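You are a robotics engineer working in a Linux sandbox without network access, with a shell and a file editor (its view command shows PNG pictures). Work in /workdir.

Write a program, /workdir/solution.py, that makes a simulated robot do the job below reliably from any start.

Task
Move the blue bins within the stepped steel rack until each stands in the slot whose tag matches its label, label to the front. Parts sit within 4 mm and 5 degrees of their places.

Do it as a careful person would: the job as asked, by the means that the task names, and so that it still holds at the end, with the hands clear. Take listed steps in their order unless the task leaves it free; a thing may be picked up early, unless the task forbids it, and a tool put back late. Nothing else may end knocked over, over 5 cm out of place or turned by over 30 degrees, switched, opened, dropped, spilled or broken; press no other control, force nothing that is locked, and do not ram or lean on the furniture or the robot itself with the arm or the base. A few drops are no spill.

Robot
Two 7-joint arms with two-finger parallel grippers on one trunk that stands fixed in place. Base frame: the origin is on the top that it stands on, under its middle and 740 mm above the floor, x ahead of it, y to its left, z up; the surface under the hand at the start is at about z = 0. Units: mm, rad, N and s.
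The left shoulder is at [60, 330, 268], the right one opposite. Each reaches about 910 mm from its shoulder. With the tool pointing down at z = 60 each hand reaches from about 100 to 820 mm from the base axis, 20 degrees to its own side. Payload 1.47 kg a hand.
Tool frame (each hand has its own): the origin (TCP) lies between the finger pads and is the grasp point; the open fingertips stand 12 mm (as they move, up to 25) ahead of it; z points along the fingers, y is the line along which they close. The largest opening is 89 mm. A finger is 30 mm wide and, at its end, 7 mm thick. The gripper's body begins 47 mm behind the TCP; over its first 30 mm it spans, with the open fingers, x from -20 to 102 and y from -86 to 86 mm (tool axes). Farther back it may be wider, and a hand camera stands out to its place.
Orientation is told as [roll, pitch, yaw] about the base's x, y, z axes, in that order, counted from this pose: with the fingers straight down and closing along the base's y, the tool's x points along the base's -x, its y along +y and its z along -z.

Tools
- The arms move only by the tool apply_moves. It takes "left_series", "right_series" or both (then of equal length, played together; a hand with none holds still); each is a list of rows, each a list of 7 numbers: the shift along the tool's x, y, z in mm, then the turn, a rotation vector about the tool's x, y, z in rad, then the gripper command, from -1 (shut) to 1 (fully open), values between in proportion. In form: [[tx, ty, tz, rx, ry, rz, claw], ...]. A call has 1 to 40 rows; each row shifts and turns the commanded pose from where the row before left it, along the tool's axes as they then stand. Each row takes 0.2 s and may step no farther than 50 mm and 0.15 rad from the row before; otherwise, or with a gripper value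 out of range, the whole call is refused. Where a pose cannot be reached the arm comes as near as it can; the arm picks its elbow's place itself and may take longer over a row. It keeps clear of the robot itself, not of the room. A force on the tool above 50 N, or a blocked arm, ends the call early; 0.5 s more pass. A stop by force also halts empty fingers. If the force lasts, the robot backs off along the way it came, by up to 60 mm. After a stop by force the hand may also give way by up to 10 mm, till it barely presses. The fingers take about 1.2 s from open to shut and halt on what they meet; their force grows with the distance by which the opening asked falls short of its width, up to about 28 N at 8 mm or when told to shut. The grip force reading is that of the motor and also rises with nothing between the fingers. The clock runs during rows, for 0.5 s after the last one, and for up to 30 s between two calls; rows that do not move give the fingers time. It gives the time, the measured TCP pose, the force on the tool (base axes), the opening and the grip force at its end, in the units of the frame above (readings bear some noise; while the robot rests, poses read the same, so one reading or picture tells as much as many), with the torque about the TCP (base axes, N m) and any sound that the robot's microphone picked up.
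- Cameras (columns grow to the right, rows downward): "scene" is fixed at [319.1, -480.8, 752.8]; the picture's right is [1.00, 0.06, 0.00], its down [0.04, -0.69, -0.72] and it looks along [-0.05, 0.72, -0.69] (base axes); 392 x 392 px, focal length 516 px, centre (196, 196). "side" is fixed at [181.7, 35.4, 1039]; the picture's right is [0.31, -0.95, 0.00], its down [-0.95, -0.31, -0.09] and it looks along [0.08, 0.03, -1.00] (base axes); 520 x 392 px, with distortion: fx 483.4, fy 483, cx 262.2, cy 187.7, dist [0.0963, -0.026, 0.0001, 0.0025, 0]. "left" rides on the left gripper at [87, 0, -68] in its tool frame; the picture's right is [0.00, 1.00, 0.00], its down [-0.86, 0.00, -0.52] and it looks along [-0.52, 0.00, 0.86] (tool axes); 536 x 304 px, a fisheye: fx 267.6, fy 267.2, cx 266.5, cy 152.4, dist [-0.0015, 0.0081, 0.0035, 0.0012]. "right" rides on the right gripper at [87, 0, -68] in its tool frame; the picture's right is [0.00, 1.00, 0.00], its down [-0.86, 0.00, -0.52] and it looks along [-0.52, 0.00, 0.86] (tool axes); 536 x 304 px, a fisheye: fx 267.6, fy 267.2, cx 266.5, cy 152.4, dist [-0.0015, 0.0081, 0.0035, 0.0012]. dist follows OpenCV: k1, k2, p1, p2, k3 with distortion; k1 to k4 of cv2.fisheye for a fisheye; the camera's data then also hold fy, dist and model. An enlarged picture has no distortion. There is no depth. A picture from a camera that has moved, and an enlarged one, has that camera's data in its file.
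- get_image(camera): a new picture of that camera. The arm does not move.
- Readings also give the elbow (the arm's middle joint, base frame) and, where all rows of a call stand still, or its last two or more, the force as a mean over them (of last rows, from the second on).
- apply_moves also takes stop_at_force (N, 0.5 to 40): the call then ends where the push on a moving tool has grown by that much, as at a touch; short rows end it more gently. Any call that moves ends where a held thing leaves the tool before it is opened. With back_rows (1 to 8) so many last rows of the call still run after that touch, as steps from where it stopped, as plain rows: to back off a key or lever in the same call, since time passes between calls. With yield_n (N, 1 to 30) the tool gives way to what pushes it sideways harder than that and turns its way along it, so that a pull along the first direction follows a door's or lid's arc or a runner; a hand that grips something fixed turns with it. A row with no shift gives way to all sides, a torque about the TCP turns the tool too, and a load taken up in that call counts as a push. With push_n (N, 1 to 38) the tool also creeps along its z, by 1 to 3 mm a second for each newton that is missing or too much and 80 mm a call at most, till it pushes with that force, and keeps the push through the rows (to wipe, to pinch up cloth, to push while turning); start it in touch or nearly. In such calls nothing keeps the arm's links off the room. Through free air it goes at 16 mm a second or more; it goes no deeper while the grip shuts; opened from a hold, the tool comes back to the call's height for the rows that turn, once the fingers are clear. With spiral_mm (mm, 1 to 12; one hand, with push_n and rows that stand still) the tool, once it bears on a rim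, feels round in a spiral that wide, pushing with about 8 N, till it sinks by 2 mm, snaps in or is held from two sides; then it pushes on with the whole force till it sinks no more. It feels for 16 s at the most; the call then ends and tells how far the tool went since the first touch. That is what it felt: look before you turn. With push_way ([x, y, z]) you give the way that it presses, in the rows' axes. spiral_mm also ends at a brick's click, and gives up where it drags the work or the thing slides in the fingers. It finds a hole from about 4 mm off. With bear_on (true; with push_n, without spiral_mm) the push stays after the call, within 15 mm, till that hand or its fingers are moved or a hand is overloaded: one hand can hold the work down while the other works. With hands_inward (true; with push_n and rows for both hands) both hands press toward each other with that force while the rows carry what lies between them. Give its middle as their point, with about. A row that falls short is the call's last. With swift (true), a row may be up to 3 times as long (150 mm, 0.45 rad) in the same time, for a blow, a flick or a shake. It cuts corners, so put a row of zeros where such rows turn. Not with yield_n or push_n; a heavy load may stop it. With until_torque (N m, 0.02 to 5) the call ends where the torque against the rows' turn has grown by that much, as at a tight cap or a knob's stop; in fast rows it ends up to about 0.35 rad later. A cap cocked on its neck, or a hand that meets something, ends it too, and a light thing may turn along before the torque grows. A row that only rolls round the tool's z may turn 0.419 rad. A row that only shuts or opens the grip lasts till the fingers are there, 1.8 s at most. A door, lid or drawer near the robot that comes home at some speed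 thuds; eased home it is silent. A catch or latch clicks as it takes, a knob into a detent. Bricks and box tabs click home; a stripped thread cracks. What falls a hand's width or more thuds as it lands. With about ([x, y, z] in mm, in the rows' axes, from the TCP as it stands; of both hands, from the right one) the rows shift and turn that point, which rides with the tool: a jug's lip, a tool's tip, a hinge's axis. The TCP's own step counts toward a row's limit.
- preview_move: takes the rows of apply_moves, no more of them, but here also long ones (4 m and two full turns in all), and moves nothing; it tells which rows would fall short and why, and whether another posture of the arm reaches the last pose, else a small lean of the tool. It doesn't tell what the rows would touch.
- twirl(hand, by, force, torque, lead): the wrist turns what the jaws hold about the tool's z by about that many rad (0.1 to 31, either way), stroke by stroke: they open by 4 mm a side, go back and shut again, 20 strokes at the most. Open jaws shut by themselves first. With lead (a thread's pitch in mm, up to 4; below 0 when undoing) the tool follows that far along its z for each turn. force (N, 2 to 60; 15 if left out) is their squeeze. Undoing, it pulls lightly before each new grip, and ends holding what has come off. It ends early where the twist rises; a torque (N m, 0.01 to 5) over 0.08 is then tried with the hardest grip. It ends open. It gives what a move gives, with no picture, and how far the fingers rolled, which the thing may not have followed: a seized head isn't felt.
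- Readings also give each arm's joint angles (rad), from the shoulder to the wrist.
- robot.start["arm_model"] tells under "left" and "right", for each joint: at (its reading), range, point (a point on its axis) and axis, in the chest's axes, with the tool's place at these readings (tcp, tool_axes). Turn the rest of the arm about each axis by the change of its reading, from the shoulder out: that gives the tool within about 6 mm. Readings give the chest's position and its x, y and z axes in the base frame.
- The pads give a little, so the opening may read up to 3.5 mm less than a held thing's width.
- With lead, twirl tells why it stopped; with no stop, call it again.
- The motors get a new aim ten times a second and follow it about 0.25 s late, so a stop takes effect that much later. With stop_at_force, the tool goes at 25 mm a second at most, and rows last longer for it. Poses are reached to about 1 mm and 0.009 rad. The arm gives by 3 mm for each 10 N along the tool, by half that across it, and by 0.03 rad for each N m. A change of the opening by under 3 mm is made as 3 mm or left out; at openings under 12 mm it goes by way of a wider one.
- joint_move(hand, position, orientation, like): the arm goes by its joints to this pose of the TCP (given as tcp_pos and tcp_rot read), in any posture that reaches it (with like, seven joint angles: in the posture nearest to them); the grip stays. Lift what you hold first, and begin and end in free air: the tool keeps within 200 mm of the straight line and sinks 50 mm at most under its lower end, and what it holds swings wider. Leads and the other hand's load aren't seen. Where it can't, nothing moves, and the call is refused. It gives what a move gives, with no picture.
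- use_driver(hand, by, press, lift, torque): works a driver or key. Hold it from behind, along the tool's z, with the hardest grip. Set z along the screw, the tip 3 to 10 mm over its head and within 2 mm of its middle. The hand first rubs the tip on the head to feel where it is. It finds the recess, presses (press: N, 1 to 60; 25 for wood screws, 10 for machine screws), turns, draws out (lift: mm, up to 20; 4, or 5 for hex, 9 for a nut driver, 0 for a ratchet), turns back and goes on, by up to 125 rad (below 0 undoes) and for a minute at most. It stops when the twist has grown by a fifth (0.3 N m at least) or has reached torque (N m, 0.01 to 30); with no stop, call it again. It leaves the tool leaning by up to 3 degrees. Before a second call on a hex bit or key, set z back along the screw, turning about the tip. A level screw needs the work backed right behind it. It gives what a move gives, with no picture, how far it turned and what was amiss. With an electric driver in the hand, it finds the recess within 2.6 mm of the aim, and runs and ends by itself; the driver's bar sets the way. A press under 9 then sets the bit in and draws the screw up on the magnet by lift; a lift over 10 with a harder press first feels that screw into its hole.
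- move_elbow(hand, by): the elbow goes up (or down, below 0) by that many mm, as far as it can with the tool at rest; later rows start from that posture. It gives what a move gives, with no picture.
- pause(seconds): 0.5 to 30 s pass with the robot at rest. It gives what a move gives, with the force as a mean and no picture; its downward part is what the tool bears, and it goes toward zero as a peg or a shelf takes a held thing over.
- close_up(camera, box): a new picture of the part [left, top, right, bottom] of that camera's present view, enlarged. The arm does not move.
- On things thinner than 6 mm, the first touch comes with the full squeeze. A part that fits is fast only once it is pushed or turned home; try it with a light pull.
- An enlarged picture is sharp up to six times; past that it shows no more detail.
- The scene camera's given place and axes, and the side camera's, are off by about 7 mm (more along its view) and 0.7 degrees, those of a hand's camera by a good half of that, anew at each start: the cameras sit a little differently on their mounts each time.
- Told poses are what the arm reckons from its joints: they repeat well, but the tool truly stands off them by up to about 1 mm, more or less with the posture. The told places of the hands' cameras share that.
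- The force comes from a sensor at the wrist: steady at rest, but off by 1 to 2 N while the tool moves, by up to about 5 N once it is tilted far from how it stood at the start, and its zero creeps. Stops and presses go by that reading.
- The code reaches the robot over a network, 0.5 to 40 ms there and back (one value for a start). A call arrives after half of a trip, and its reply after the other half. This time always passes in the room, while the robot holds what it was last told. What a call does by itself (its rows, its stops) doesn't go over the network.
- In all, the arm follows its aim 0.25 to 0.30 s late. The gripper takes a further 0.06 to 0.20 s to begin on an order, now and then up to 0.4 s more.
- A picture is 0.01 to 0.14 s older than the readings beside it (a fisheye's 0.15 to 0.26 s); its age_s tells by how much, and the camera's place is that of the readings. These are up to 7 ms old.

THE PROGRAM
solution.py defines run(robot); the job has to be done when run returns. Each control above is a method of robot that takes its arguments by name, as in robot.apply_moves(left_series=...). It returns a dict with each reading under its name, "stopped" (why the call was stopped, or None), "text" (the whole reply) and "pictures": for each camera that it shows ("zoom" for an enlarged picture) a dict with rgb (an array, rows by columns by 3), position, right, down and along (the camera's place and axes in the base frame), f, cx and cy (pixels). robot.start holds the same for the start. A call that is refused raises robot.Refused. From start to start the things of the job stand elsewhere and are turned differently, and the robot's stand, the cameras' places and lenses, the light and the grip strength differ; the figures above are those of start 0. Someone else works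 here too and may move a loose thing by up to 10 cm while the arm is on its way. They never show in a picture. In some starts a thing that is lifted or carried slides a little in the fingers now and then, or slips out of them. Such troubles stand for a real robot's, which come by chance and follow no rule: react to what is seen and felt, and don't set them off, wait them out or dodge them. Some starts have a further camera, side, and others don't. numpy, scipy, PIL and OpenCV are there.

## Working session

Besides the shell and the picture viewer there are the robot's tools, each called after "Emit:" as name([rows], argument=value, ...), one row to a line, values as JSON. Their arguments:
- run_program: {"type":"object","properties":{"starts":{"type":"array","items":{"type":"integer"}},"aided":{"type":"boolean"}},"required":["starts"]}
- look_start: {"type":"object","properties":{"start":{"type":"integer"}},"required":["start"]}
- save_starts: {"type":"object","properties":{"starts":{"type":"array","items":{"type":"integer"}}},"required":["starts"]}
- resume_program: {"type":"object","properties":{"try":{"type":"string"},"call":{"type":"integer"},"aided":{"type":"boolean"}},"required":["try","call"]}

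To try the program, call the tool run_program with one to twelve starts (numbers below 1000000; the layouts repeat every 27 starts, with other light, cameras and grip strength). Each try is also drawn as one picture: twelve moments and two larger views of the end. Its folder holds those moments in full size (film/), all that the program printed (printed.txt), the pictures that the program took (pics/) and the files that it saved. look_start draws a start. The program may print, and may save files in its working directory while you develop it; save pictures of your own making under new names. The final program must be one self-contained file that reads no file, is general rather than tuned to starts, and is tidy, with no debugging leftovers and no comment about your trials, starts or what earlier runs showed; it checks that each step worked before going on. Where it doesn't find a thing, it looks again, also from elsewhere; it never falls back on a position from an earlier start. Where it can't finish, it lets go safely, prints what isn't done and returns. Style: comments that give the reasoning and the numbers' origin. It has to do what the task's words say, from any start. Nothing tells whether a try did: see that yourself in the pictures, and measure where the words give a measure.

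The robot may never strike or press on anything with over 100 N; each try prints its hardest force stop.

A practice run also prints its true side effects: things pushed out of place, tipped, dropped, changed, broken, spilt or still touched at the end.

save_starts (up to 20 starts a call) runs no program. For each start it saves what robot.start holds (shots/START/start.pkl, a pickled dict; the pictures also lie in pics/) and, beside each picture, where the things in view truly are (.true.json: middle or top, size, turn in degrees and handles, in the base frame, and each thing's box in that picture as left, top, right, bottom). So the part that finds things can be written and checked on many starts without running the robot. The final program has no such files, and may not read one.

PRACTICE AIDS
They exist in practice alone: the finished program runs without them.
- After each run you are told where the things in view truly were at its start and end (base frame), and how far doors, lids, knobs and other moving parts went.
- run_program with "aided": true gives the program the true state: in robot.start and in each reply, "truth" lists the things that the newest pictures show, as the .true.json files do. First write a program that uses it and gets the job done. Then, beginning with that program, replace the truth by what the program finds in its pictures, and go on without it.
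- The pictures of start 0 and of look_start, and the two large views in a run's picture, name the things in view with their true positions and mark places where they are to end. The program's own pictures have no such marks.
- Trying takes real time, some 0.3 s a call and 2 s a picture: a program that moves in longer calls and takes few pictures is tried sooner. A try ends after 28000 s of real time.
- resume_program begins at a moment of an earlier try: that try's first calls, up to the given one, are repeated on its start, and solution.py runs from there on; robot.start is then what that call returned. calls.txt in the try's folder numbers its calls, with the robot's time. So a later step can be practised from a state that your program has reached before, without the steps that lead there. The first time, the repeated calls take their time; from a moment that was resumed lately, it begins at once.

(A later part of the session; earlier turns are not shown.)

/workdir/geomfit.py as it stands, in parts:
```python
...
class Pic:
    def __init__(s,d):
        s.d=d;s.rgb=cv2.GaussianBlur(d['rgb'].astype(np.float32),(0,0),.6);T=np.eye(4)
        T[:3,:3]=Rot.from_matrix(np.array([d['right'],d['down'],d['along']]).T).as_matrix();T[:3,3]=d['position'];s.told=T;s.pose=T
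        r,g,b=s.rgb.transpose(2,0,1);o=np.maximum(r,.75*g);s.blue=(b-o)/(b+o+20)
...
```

View /workdir/v/b.png

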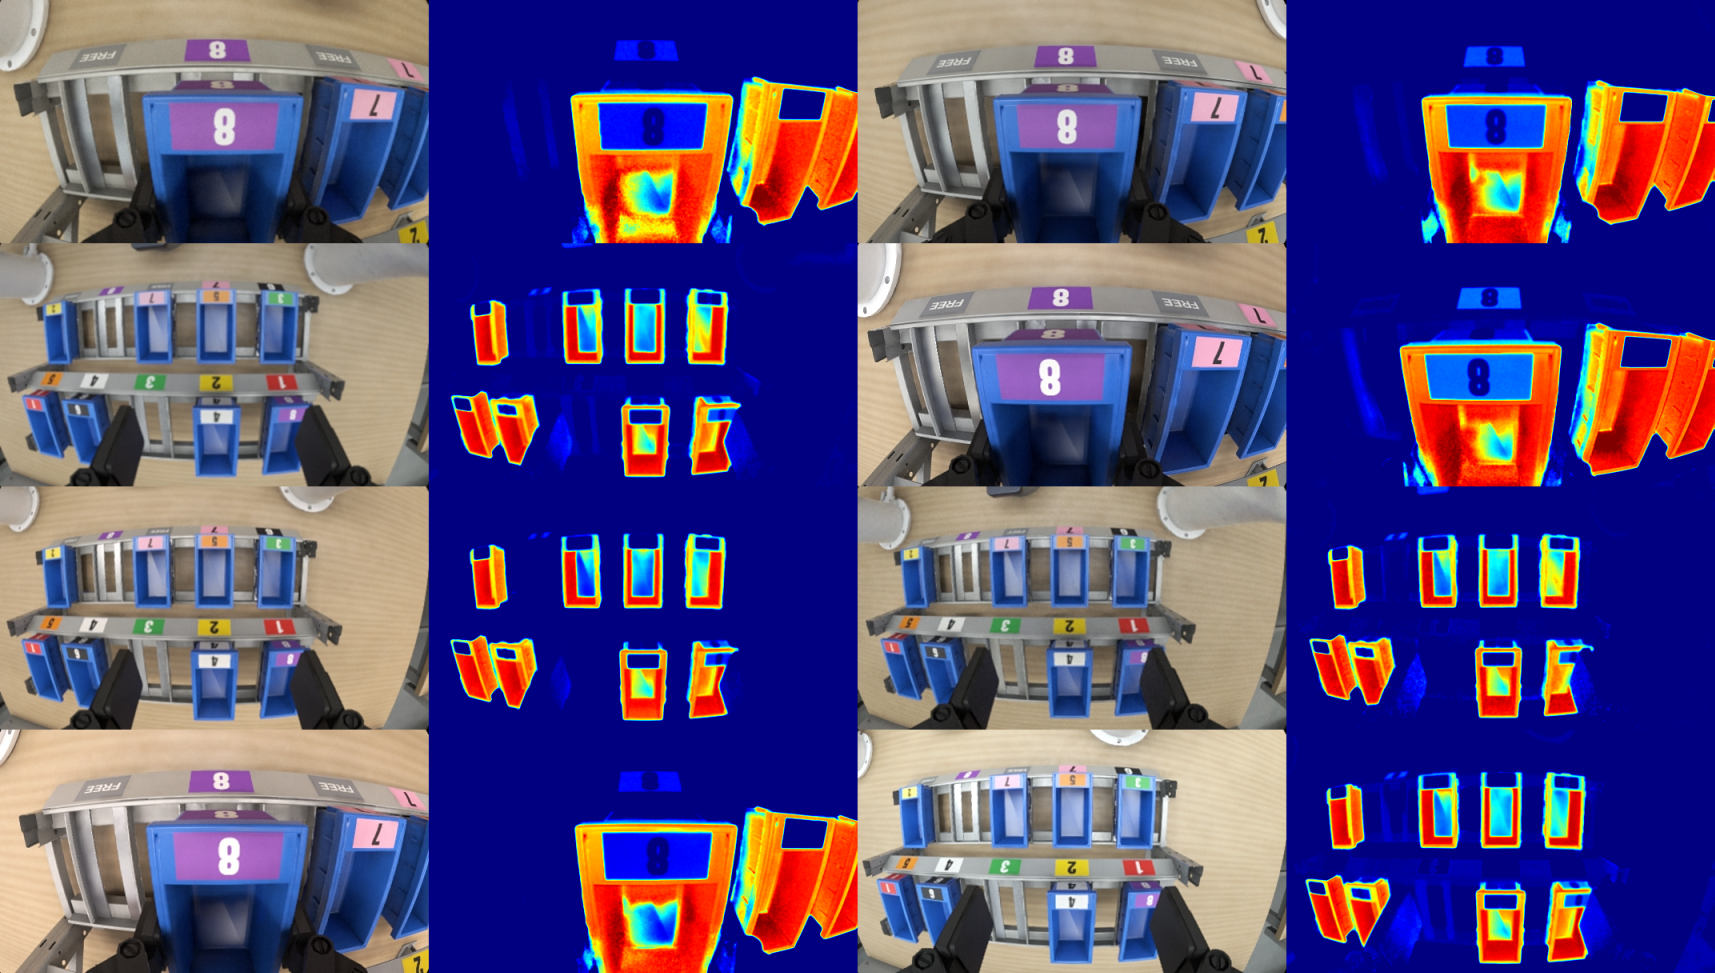

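```bash
cd /workdir; cat > p1.py <<'E'
"""Sorts the blue bins of a stepped rack into the slots whose tags match their labels.

One arm does the job, guided by its hand camera.  Models of the rack's tags and of a bin are
fitted to the edges in the pictures.  A slot leaves a bin less than 2 mm of play, so the
carried bin and the slot's tag are measured in one and the same picture just before the bin
goes in; that takes out the errors of camera and arm as well as any slide in the fingers.

Units are mm, rad and N.  A pose is a 4 x 4 matrix, in the base frame unless said otherwise.
"""
from collections import namedtuple
from itertools import product

import cv2
import numpy as np
from numpy.linalg import inv, norm
from scipy.optimize import least_squares, linear_sum_assignment
from scipy.spatial.transform import Rotation


class Setback(Exception):
    """A step did not work out; a new look at the rack may allow another try."""


class GiveUp(Exception):
    """The job cannot be finished."""


# ---------------------------------------------------------------------------- poses

def shift(x=0.0, y=0.0, z=0.0):
    pose = np.eye(4)
    pose[:3, 3] = x, y, z
    return pose


def turn(x=0.0, y=0.0, z=0.0):
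    pose = np.eye(4)
    pose[:3, :3] = cv2.Rodrigues(np.array([x, y, z], float))[0]
    return pose


def nudge(six):
    """The pose made of a shift (first three numbers) and a rotation vector (last three)."""
    return shift(*six[:3]) @ turn(*six[3:])


def carry(pose, points):
    """Points given in the frame of a pose, told in the frame that the pose is given in."""
    return np.asarray(points, float) @ pose[:3, :3].T + pose[:3, 3]


def rotation_vector(pose):
    return Rotation.from_matrix(pose[:3, :3]).as_rotvec()


def unit(vectors):
    return vectors / norm(vectors, axis=-1, keepdims=True)


def grid(*axes):
    return np.stack(np.meshgrid(*axes, indexing="ij"), -1).reshape(-1, len(axes)).astype(float)


# ---------------------------------------------------------------------------- shapes
# The sizes were measured in hand camera pictures.  A bin's frame has its origin in the middle
# of its open top, x toward its back and z up.  A slot's frame is that of a bin standing in it.

Box = namedtuple("Box", "pose low high")
Model = namedtuple("Model", "stickers rims boxes")


def rectangle(front, back, half_width):
    """Corners of a rectangle across y; front and back are the (x, z) of its long sides."""
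    return np.array([[front[0], -half_width, front[1]], [back[0], -half_width, back[1]],
                     [back[0], half_width, back[1]], [front[0], half_width, front[1]]], float)


def on_rectangle(corners, across, along):
    """A grid of points on a rectangle, which spans -0.5 to 0.5 both ways."""
    sides = np.array([corners[3] - corners[0], corners[1] - corners[0]])
    return corners.mean(0) + grid(across, along) @ sides


def box(low, high):
    return Box(np.eye(4), np.array(low, float), np.array(high, float))


def placed(pose, boxes):
    return [Box(pose @ b.pose, b.low, b.high) for b in boxes]


def assembly(parts):
    """One model made of several (pose, model) parts."""
    return Model([carry(pose, c) for pose, model in parts for c in model.stickers],
                 [carry(pose, c) for pose, model in parts for c in model.rims],
                 [b for pose, model in parts for b in placed(pose, model.boxes)])


BIN_WIDTH, BIN_HEIGHT = 58.0, 50.0
TOP_LABEL = rectangle((-53.4, 0), (-35.4, 0), 18.95)
FRONT_LABEL = rectangle((-55.7, -34.0), (-55.7, -10.9), 18.7)
FOOT = rectangle((-52, -BIN_HEIGHT), (52, -BIN_HEIGHT), 24)
# The rim is a band of 112 x 58 with a rounded top, so its outline begins 1.5 below the label.
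BIN = Model([TOP_LABEL, FRONT_LABEL],
            [rectangle((-56, z), (56, z), 29) for z in (-1.5, -6)],
            [box((-56, -29, -6), (56, 29, -1.5)), box((-54, -25, -50), (54, 25, -6))])

TAG = rectangle((-76.9, -68.3), (-61.0, -45.35), 22.87)  # on the sloped rail before a slot
LIP_HEIGHT = 10.0  # of the steel lips around a slot
SLOT_PITCH = 96.0
TIERS = ((0.0, 85.0), (146.0, 168.0))  # (x, z) of the slots' frames in the rack's frame
# The rack's frame lies on the table, under the middle slot of the lower tier.
SLOTS = [shift(x, SLOT_PITCH * k, z) for x, z in TIERS for k in range(2, -3, -1)]
TAGS = Model([carry(slot, TAG) for slot in SLOTS], [], [])

CAMERA_IN_TOOL = np.array([87.0, 0.0, -68.0])
FINGERS_DOWN = turn(y=np.pi)  # the tool's orientation at roll = pitch = yaw = 0


def finger_boxes(opening):
    """Fingers and their links in the tool's frame, with a margin of 2 mm."""
    inner = opening / 2 - 2
    finger = [box((-17, inner, -25), (17, inner + 15, 22)),
              box((-17, inner, -60), (17, inner + 35, -25))]
    return finger + placed(turn(z=np.pi), finger)


# ---------------------------------------------------------------------------- pictures

# Blueness is 0.3 to 0.5 on the bins' plastic and under 0.15 on steel, wood and purple labels.
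BLUE = 0.21


class Picture:
    """One camera picture, looked up by points in space."""

    def __init__(self, data, hand=()):
        self.data = data
        self.hand = list(hand)  # boxes of the fingers that stand in the view
        self.rgb = cv2.GaussianBlur(np.asarray(data["rgb"], np.float32), (0, 0), 0.6)
        red, green, blue = self.rgb.transpose(2, 0, 1)
        rest = np.maximum(red, 0.75 * green)
        self.blue = (blue - rest) / (blue + rest + 20)  # the 20 quiets the grain in the dark
        axes = np.array([data["right"], data["down"], data["along"]]).T
        self.told = nudge([*data["position"], *Rotation.from_matrix(axes).as_rotvec()])
        self.pose = self.told

    @property
    def eye(self):
        return self.pose[:3, 3]

    def pixels(self, points):
        data = self.data
        x, y, z = np.moveaxis(carry(inv(self.pose), points), -1, 0)
        side = np.hypot(x, y) + 1e-9
        if data.get("model") == "fisheye":
            angle = np.arctan2(side, z)
            radius = angle * np.polyval([*data["dist"][::-1], 1], angle ** 2)
        else:  # the fixed cameras only give a first hint, so their distortion is left out
            radius = side / np.maximum(z, 1)
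        return np.stack([data["f"] * radius * x / side + data["cx"] - 0.5,
                         data.get("fy", data["f"]) * radius * y / side + data["cy"] - 0.5], -1)

    def at(self, image, points):
        """The image's values where the points appear; NaN outside the picture."""
        where = self.pixels(points).astype(np.float32).reshape(1, -1, 2)
        pieces = [cv2.remap(image, where[:, i:i + 30000], None, cv2.INTER_LINEAR,
                            borderValue=(np.nan,) * 4)  # remap takes under 32767 at a time
                  for i in range(0, where.shape[1], 30000)]
        return np.concatenate(pieces, 1).reshape(points.shape[:-1] + image.shape[2:])

    def first_hit(self, points, boxes):
        """How far from the camera the rays through the points first meet a box (or inf)."""
        rays = unit(points - self.eye)
        nearest = np.full(len(points), np.inf)
        for b in boxes:
            origin, way = carry(inv(b.pose), self.eye), rays @ b.pose[:3, :3] + 1e-12
            ends = np.array([(b.low - origin) / way, (b.high - origin) / way])
            enter, leave = ends.min(0).max(1), ends.max(0).min(1)
            nearest = np.where((leave > enter) & (leave > 0), np.minimum(nearest, enter), nearest)
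        return nearest

    def shows(self, points, boxes):
        free = self.first_hit(points, [*boxes, *self.hand]) > norm(points - self.eye, axis=1) - 3
        return free & ~np.isnan(self.at(self.blue, points))

    def facing(self, corners):
        """Cosine of the angle under which a sticker is seen; below 0 from behind."""
        normal = unit(np.cross(corners[1] - corners[0], corners[3] - corners[0]))
        return normal @ unit(self.eye - corners.mean(0))

    def colour(self, points, boxes):
        """The median colour of those of the points that are in view, or NaN."""
        seen = points[self.shows(points, boxes)]
        return np.median(self.at(self.rgb, seen), 0) if len(seen) > 2 else np.full(3, np.nan)


# ---------------------------------------------------------------------------- edge fitting

# points: on the model's edges, in its frame.  planes: for each, the normal (camera axes) of the
# plane through the camera and the edge as seen, scaled so that distances come out in pixels.
# expected: how many points should have been found.
Edges = namedtuple("Edges", "picture points planes expected")


def trace_outline(picture, corners, is_sticker, boxes, reach):
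    """Seeks a rectangle's sides within `reach` pixels of where they should appear."""
    sides = np.roll(corners, -1, 0) - corners
    points = (corners[:, None] + sides[:, None] * np.linspace(0.12, 0.88, 8)[:, None])
    points, tangents = points.reshape(-1, 3), np.repeat(unit(sides), 8, 0)
    rays = points - picture.eye
    pixel = norm(rays, axis=1, keepdims=True) / picture.data["f"]
    outward = unit(np.cross(tangents, rays))
    outward *= np.sign(np.sum(outward * (points - corners.mean(0)), 1, keepdims=True))
    steps = np.arange(-reach - 1.5, reach + 1.6, 0.5)
    probes = points[:, None] + (outward * pixel)[:, None] * steps[:, None]

    # `inside` is about 1 on the thing and falls through 0.5 at its edge.
    if is_sticker:
        rows = (-0.35, -0.2, 0, 0.2)
        own = picture.colour(on_rectangle(corners, (-0.4, -0.3, 0.3, 0.4), rows), boxes)
        beside = picture.colour(on_rectangle(corners, (-0.6, 0.6), rows), boxes)
        contrast = np.maximum(norm(beside - own), 25)  # less than that drowns in the grain
        inside = 1 - norm(picture.at(picture.rgb, probes) - own, axis=-1) / contrast
        due = (picture.shows(points + 2 * outward * pixel, boxes)
               & picture.shows(points, boxes) & (picture.facing(corners) > 0.12))
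    else:  # a rim counts only where it stands against something that is not a bin
        inside = picture.at(picture.blue, probes) / (2 * BLUE)
        due = (picture.shows(points, boxes)
               & np.isinf(picture.first_hit(points + 0.3 * outward, boxes))
               & np.isinf(picture.first_hit(points + 3 * outward * pixel, boxes)))

    falls = ((inside[:, 3:-4] > 0.5) & (inside[:, 4:-3] <= 0.5)
             & (inside[:, :-7] > 0.6) & (inside[:, 7:] < 0.4))
    found = np.flatnonzero(due & falls.any(1))
    at = np.where(falls[found], abs(steps[3:-4] + 0.25), np.inf).argmin(1) + 3
    before, after = inside[found, at], inside[found, at + 1]
    offset = steps[at] + 0.5 * (before - 0.5) / (before - after)
    seen = rays[found] + (outward * pixel)[found] * offset[:, None]
    planes = unit(np.cross(tangents[found], seen)) @ picture.pose[:3, :3] / pixel[found]
    weight = 1.0 if is_sticker else 0.5  # sheen shifts a rim's outline a little
    return points[found], weight * planes, due.sum()


def trace(picture, model, pose, others, reach):
    """Seeks all edges of a model; `others` are boxes of things that may hide them."""
    boxes = placed(pose, model.boxes) + list(others)
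    outlines = [(c, True) for c in model.stickers] + [(c, False) for c in model.rims]
    points, planes, expected = zip(*[
        trace_outline(picture, carry(pose, corners), is_sticker, boxes, reach)
        for corners, is_sticker in outlines])
    return Edges(picture, carry(inv(pose), np.vstack(points)), np.vstack(planes), sum(expected))


def misses(edges, pose_in_camera):
    return np.sum(carry(pose_in_camera, edges.points) * edges.planes, 1)


def solve(residuals, spread, tolerance=1.0):
    """The numbers that make the residuals small while staying within about `spread` of zero.
    Residuals well over `tolerance` are taken for false edges and hardly count."""
    spread = np.array(spread, float)

    def cost(x):
        r = residuals(x * spread) / tolerance
        return np.concatenate([tolerance * np.sign(r) * np.sqrt(np.log1p(r * r)), x])

    return least_squares(cost, np.zeros(len(spread)), method="lm", ftol=1e-4).x * spread


Fit = namedtuple("Fit", "pose quality edges")


def fit(pictures, model, guess, spread, others=(), reaches=(8, 4, 2)):
    """Fits a model's pose; the quality is the share of its edges that lie where they should."""
    pose = guess
    for reach in reaches:
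        edges = [trace(picture, model, pose, others, reach) for picture in pictures]
        views = [inv(picture.pose) @ guess for picture in pictures]

        def residuals(six):
            return np.concatenate([misses(e, view @ nudge(six)) for e, view in zip(edges, views)])

        six = solve(residuals, spread, reach / 3)
        pose = guess @ nudge(six)
    # Fewer than 30 points (one sticker) are too few to confirm anything.
    expected = max(sum(e.expected for e in edges), 30)
    return Fit(pose, np.sum(abs(residuals(six)) < 0.8) / expected, edges)


# ---------------------------------------------------------------------------- rough searches

# Points on a bin's top by which it is recognised: rim and deck are blue, the label and the
# surroundings are not.  The floor is left out, since it mirrors the lamps.
RIM_POINTS = np.vstack([grid(np.linspace(-50, 50, 11), (-26, 26), [0]),
                        grid((-45, -38), (-22, 22), [0]), grid((-33, 53), (-15, 0, 15), [0])])
LABEL_POINTS = on_rectangle(TOP_LABEL, (-0.44, -0.25, 0.25, 0.44), (-0.38, 0, 0.38))
AROUND_POINTS = np.vstack([grid(np.linspace(-50, 50, 6), (-33, 33), [0]),
                           grid((-61, 61), (-24, 0, 24), [0])])


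def likeness(picture, poses):
    """For each of many poses, how much the picture looks like a bin there (up to 1)."""
    score = 0
    for points, weight in ((RIM_POINTS, 1.0), (LABEL_POINTS, -0.6), (AROUND_POINTS, -0.4)):
        spots = points @ poses[:, :3, :3].transpose(0, 2, 1) + poses[:, None, :3, 3]
        blue = picture.at(picture.blue, spots)
        score = score + weight * np.sum(blue > BLUE, 1) / np.maximum(
            np.sum(~np.isnan(blue), 1), len(points) / 2)
    return score


def blue_middle(pictures):
    """The (x, y) middle of all that is blue before the robot, at the bins' height, or None."""
    spots = grid(np.arange(100, 700, 8), np.arange(-600, 601, 8), [115])
    votes = sum((picture.at(picture.blue, spots) > 1.4 * BLUE).astype(int) for picture in pictures)
    return np.average(spots[:, :2], 0, votes) if votes.sum() > 50 else None


def search_rack(picture):
    """The rack pose that puts the most bins into slots, and about how many these are."""
    xs, ys, step = np.arange(0, 800, 4), np.arange(-800, 800, 4), 4
    best_score, best_pose = 0, None
    for yaw in np.radians(np.arange(-45, 46, 3)):  # further round, its front is out of reach
        total = 0
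        for x, z in TIERS:
            blue = picture.at(picture.blue, grid(xs, ys, [z])).reshape(len(xs), -1) > BLUE
            kernel = np.zeros((161, 161), np.float32)
            for k, (points, weight) in product(range(-2, 3), (
                    (RIM_POINTS, 1.0), (LABEL_POINTS, -0.6), (AROUND_POINTS, -0.4))):
                spots = carry(turn(z=yaw) @ shift(x, SLOT_PITCH * k), points)
                cells = np.rint(spots[:, :2] / step).astype(int) + 80
                np.add.at(kernel, tuple(cells.T), weight / len(points))
            total = total + cv2.filter2D(blue.astype(np.float32), -1, kernel,
                                         borderType=cv2.BORDER_CONSTANT)
        i, j = np.unravel_index(total.argmax(), total.shape)
        if total[i, j] > best_score:
            best_score, best_pose = total[i, j], shift(xs[i], ys[j]) @ turn(z=yaw)
    return best_pose, best_score


def fit_rack(picture, guess, filled):
    """Fits the rack with bins in the `filled` slots; their rims draw it in from far off."""
    bins = assembly([(SLOTS[i], BIN) for i in filled])
    spread = (15, 15, 15, 0.02, 0.02, 0.05)
    rough = fit([picture], bins._replace(stickers=[]), guess, spread, reaches=(16, 8, 4))
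    whole = bins._replace(stickers=bins.stickers + TAGS.stickers)
    return fit([picture], whole, rough.pose, spread, reaches=(4, 2))


def calibrate(all_edges, rack):
    """The rack's pose and the camera's error on its mount that explain all views at once."""
    def split(x):
        return rack @ nudge([*x[:3], 0, 0, x[3]]), nudge(x[4:])

    def residuals(x):
        pose, mount = split(x)
        # A view's edges share the arm's error, so they count for less than their number says.
        return 0.2 * np.concatenate([misses(e, inv(e.picture.told @ mount) @ pose)
                                     for e in all_edges])

    # The rack stands level on the robot's own table; mounts are off by about 5 mm and 0.007 rad.
    return split(solve(residuals, (30, 30, 0.5, 0.1, 5, 5, 10, 0.01, 0.01, 0.01), 2.0))


def fit_held(picture, guess):
    """Fits the bin between the fingers.  They keep it from shifting or turning sideways, but
    it may have slid along their pads (35 mm at the most) and tipped about the grip."""
    slides = grid(np.arange(-12, 13, 2), np.arange(-34, 23, 2), np.radians(np.arange(-16, 17, 4)))
    poses = np.array([guess @ nudge((x, 0, z, 0, tip, 0)) for x, z, tip in slides])
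    # Among equals, the smallest slide wins.
    score = likeness(picture, poses) - 1e-3 * norm(slides * (1, 1, 50), axis=1)
    spread = (8, 1, 8, 0.005, 0.15, 0.01)
    fits = [fit([picture], BIN, start, spread, reaches=(10, 5, 3, 2))
            for start in (guess, poses[score.argmax()])]
    return max(fits, key=lambda f: f.quality)


# ---------------------------------------------------------------------------- labels and tags

Print = namedtuple("Print", "colour writing")


def read_sticker(pictures, corners, boxes):
    """A sticker's ground colour and writing, from the picture that shows it best."""
    spots = on_rectangle(corners, np.linspace(-0.42, 0.42, 34), np.linspace(-0.42, 0.42, 18))

    def clearness(picture):
        return (picture.shows(spots, boxes).mean() ** 8 * picture.facing(corners)
                / norm(corners.mean(0) - picture.eye) ** 2)

    picture = max(pictures, key=clearness)
    patch = np.nan_to_num(picture.at(picture.rgb, spots))
    colour = np.median(patch, 0)
    return Print(colour, (patch - colour).mean(1).reshape(34, 18).astype(np.float32))


def difference(label, tag):
    """How unlike two prints are.  Hue and writing count most: brightness goes with the slope."""
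    gap = label.colour - tag.colour
    same_writing = cv2.matchTemplate(tag.writing[6:-6], label.writing[8:-8, 1:-1],
                                     cv2.TM_CCOEFF_NORMED).max()
    return norm(gap - gap.mean()) / 100 + abs(gap.mean()) / 250 + 1 - same_writing


def is_number(tag):
    """A digit keeps to the middle third of its tag; the word on a spare slot's tag is wider."""
    ink = np.sum(tag.writing[:, 3:-3] ** 2, 1)
    return ink[11:23].sum() > 0.75 * ink.sum()
E
cat > t1.py <<'E'
from p1 import *
import pickle,time,sys
np.set_printoptions(precision=2,suppress=True,linewidth=220)
def tool(d): return nudge([*d['pos'],*Rotation.from_euler('xyz',d['rot']).as_rotvec()])@FINGERS_DOWN
def pic(d): return Picture(d['pic'],placed(tool(d),finger_boxes(d['w'])))
home={0:7,1:9,2:1,4:6,5:3,6:8,8:0,9:5}
tg=[7,0,8,6,3,5,9,1]
E=[]
for st in range(1,13):
    D=pickle.load(open(f'runs/006_start{st}/D.pkl','rb'));t=time.time()
    c=np.array([t['centre'] for t in D[0]['truth']]);true=np.array([c[:,0].min(),(c[:,1].max()+c[:,1].min())/2,0])
    bm=blue_middle([Picture(p) for p in pickle.load(open(f'shots/{st}/start.pkl','rb'))['pictures'].values()])
    P=[pic(d) for d in D[:5]]
    rack,sc=search_rack(P[0]);lk=likeness(P[0],rack@np.array(SLOTS));filled=np.flatnonzero(lk>.25)
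    F=[fit_rack(p,rack,filled) for p in P]
    rack,mount=calibrate([f.edges[0] for f in F],rack)
    for p in P:p.pose=p.told@mount
    bx=[b for i in filled for b in placed(rack@SLOTS[i],BIN.boxes)]
    tags=[read_sticker(P,carry(rack@s,TAG),bx) for s in SLOTS]
    C=np.array([[difference(read_sticker(P,carry(rack@SLOTS[i],TOP_LABEL),bx),t) for t in tags] for i in filled])
    good=[C[k,home[i]] for k,i in enumerate(filled)];bad=[np.delete(C[k],home[i]).min() for k,i in enumerate(filled)]
    print(st,bm-true[:2],'%.1f lk %.2f'%(sc,np.sort(lk)[2]),np.array([f.quality for f in F]),'rack',rack[:3,3]-true,'%.2f'%np.degrees(rotation_vector(rack)[2]),'match %.2f %.2f'%(max(good),min(bad)),''.join('n' if is_number(t) else '-' for t in tags),'%.1fs'%(time.time()-t))
    for k,d in enumerate(d for d in D if d['name']=='ins'):
        p=pic(d);p.pose=p.told@mount
        f=fit_held(p,shift(*d['pos'])@shift(z=14))
        tr=min(d['truth'],key=lambda t:norm(np.array(t['centre'])-d['pos']))
        bx=[b for t in d['truth'] for b in placed(shift(*t['centre'])@shift(z=25),BIN.boxes)]
        s=SLOTS[tg[k]]
        g=fit([p],assembly([(inv(s),TAGS)]),rack@s,(2,2,2,.002,.002,.003),bx)
        E.append([st,k,f.quality,*(carry(f.pose,[0,0,-25])-tr['centre']),*np.degrees(rotation_vector(f.pose)),tr['tilt'],g.quality,*(g.pose[:3,3]-true-s[:3,3])])
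E=np.array(E);print(E[(E[:,9]>1)|(E[:,2]<.75)|(E[:,10]<.6)]);z=E[E[:,9]==0];print(z.mean(0),z.std(0),sep='\n');r=z[:,3:6]-z[:,11:];print(r.mean(0),r.std(0))
E
python3 t1.py
```

```text
1 [128.31   4.94] 7.0 lk 0.56 [0.68 0.78 0.81 0.77 0.8 ] rack [-1.82 -0.03  0.14] 0.10 match 0.83 0.64 nn-n-nnnnn 2.9s
2 [120.19   8.63] 5.8 lk 0.50 [0.75 0.82 0.82 0.78 0.83] rack [-0.5  -0.31  0.08] -0.06 match 0.73 0.71 nn-n-nnnnn 2.9s
3 [109.28  41.93] 5.4 lk 0.29 [0.75 0.79 0.81 0.76 0.83] rack [-0.06 -0.15  0.02] -0.09 match 0.80 0.61 nn-n-nnnnn 3.4s
4 [115.02   7.32] 7.2 lk 0.73 [0.69 0.79 0.8  0.77 0.79] rack [0.16 0.4  0.06] 0.19 match 0.62 0.59 nn-n-nnnnn 3.4s
5 [118.46  52.54] 6.3 lk 0.72 [0.75 0.82 0.84 0.75 0.84] rack [ 0.51 -0.29  0.05] -0.14 match 1.02 0.57 nn-n-nnnnn 3.0s
6 [119.2   50.84] 6.1 lk 0.21 [0.74 0.82 0.84 0.76 0.84] rack [-1.86  0.41  0.  ] -0.01 match 0.53 0.76 nn-n-nnnnn 2.4s
7 [115.55  27.07] 6.9 lk 0.59 [0.7  0.82 0.85 0.76 0.83] rack [-0.98 -0.08  0.07] -0.14 match 0.47 0.77 nn-n-nnnnn 3.0s
8 [117.04  30.59] 6.2 lk 0.47 [0.73 0.8  0.81 0.75 0.81] rack [0.89 0.66 0.07] -0.02 match 0.58 0.60 nn-n-nnnnn 3.1s
9 [119.96  52.13] 6.6 lk 0.62 [0.75 0.82 0.82 0.76 0.83] rack [-0.32 -0.66  0.02] -0.16 match 0.81 0.58 nn-n-nnnnn 2.9s
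10 [125.38   8.56] 5.7 lk 0.27 [0.69 0.78 0.82 0.76 0.81] rack [0.47 0.23 0.06] -0.10 match 0.57 0.68 nn-n-nnnnn 3.1s
11 [124.52   1.73] 6.0 lk 0.63 [0.73 0.78 0.84 0.76 0.82] rack [-0.68  1.09  0.03] 0.29 match 1.18 0.54 nn-n-nnnnn 3.1s
12 [108.74  26.49] 6.2 lk 0.54 [0.75 0.8  0.81 0.77 0.83] rack [ 0.05 -0.65  0.04] -0.03 match 0.96 0.68 nn-n-nnnnn 3.0s
[[  1.     1.     0.7   -3.01  -0.44  -0.67  -0.08  -0.15   0.07   0.     0.85  -2.19   0.28  -0.25]
 [  1.     4.     0.65  -2.94   0.54   0.95   0.05  -0.48   0.14   0.     0.82  -2.6    0.25   0.14]
 [  2.     0.     0.72  -1.7    0.49   0.31  -0.02   0.44  -0.05   0.     0.9   -0.99   0.05   0.1 ]
 [  2.     1.     0.74  -0.96   0.42   0.18  -0.03   0.09  -0.21   0.     0.76  -0.9    0.25  -0.03]
 [  2.     4.     0.65  -1.44   0.3   -0.09   0.01   0.44  -0.22   0.     0.67  -0.72  -0.03   0.01]
 [  3.     0.     0.7   -0.8   -0.59  -0.91  -0.01   0.97   0.     0.     0.9    0.05  -0.47   0.06]
 [  3.     1.     0.78  -0.66   1.14   0.12  -0.01   7.2    0.09   6.     0.86   0.32   0.69   0.04]
 [  3.     4.     0.66  -1.72  -0.04  -0.49   0.07   0.55  -0.15   0.     0.74  -0.74  -1.1    0.12]
 [  3.     6.     0.92  -0.99  -0.96   0.59   0.22   7.92  -0.37   8.     0.91  -0.84  -1.48   0.01]
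 [  4.     1.     0.69  -0.63   0.58  -0.48  -0.08   0.46   0.04   0.     0.73  -0.21   0.69  -0.32]
 [  4.     4.     0.61  -0.77   0.6    0.05   0.03   6.35   0.07   6.     0.79  -0.66   1.38  -0.89]
 [  4.     6.     0.89  -0.03   0.82   0.75  -0.01   3.63  -0.02   4.     0.9   -0.29   1.01  -0.09]
 [  5.     1.     0.72   0.45   0.22   0.12  -0.08   0.52  -0.09   0.     0.75   0.96   0.15   0.93]
 [  5.     4.     0.7   -0.74  -0.16  -0.6   -0.05   1.02  -0.13   0.     0.68   0.23  -0.39   0.07]
 [  6.     0.     0.72  -2.99   0.49  -0.65  -0.01   2.7   -0.02   2.     0.9   -1.95   0.17   0.09]
 [  6.     4.     0.61  -2.24   1.16  -0.02   0.04   1.2   -0.19   0.     0.78  -1.73   0.36   0.55]
 [  7.     0.     0.7   -2.11  -0.53   0.06   0.09   0.48  -0.14   0.     0.89  -1.55  -0.31  -0.13]
 [  7.     1.     0.72  -0.99  -0.08   0.57   0.03   0.06   0.04   0.     0.76  -0.84   0.08   0.08]
 [  7.     4.     0.61  -2.79  -0.19  -0.34  -0.02   0.82   0.01   0.     0.83  -1.74   0.54   0.03]
 [  8.     0.     0.66   0.17   0.93  -0.21   0.03  -0.41  -0.05   1.     0.88   0.68   0.55   0.19]
 [  8.     1.     0.66  -0.32   0.12  -0.65  -0.05   0.4   -0.11   0.     0.79   0.08   0.48  -0.08]
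 [  8.     2.     0.76   0.07   0.7    0.94  -0.02   7.09  -0.24   8.     0.88   0.37   0.7    0.1 ]
 [  8.     4.     0.68  -0.76   0.42   0.07  -0.     0.85  -0.26   0.     0.83   0.5    0.34   0.3 ]
 [  8.     6.     0.81   0.6   -0.98   0.31   0.09 -11.31  -0.94  12.     0.86   0.49   0.54   0.15]
 [  8.     7.     0.93   0.84  -0.2    0.92   0.03   4.53  -0.14   5.     0.84   0.77   0.27  -0.32]
 [  9.     0.     0.72  -1.25  -0.32  -0.66   0.03   0.63   0.1    0.     0.91  -0.89  -0.79  -0.13]
 [  9.     1.     0.7   -1.5   -0.62  -0.21   0.03   0.44  -0.03   0.     0.78  -0.56  -0.98  -0.4 ]
 [  9.     4.     0.61  -0.8   -1.27   0.06   0.02   0.91   0.02   0.     0.69  -0.58  -1.68   1.19]
 [  9.     5.     0.75  -0.8   -0.61  -0.15   0.04   0.5    0.05   0.     0.91  -0.19  -1.1   -0.1 ]
 [ 10.     0.     0.73  -0.31   0.56   0.03   0.04  -0.11  -0.07   1.     0.88   0.35  -0.09   0.14]
 [ 10.     1.     0.7   -0.49  -0.06  -0.62   0.01  -0.6   -0.11   1.     0.85   0.3   -0.08   0.42]
 [ 10.     4.     0.69  -1.16  -0.17   0.91   0.02  -1.29  -0.1    1.     0.69  -0.3    0.46  -0.2 ]
 [ 11.     0.     0.73  -0.63   0.77  -0.34  -0.04   0.35   0.26   0.     0.93  -0.19   1.1    0.27]
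 [ 11.     1.     0.75  -0.09   0.26   0.12  -0.06   0.35   0.14   0.     0.96  -0.25   1.16   0.01]
 [ 11.     4.     0.65  -1.58   0.34  -0.77   0.     1.12  -0.01   0.     0.71  -0.64   2.01  -0.5 ]
 [ 11.     5.     0.72  -1.07   1.01   0.17  -0.01   0.4    0.01   0.     0.92  -0.44   1.51  -0.17]
 [ 12.     0.     0.68  -0.24  -0.3    0.47  -0.03   4.55   0.13   5.     0.88  -0.23  -0.5    0.12]
 [ 12.     6.     0.97  -0.54  -0.3    1.98  -0.01  -1.97  -0.03   2.     0.86  -0.6   -0.48  -1.  ]]
[ 6.04  3.43  0.81 -1.04  0.07  0.27 -0.01  0.09 -0.05  0.    0.87 -0.76  0.06 -0.02]
[3.36 2.21 0.1  0.98 0.59 0.58 0.04 0.51 0.13 0.   0.08 0.95 0.72 0.38]
[-0.28  0.01  0.29] [0.39 0.46 0.68]
```

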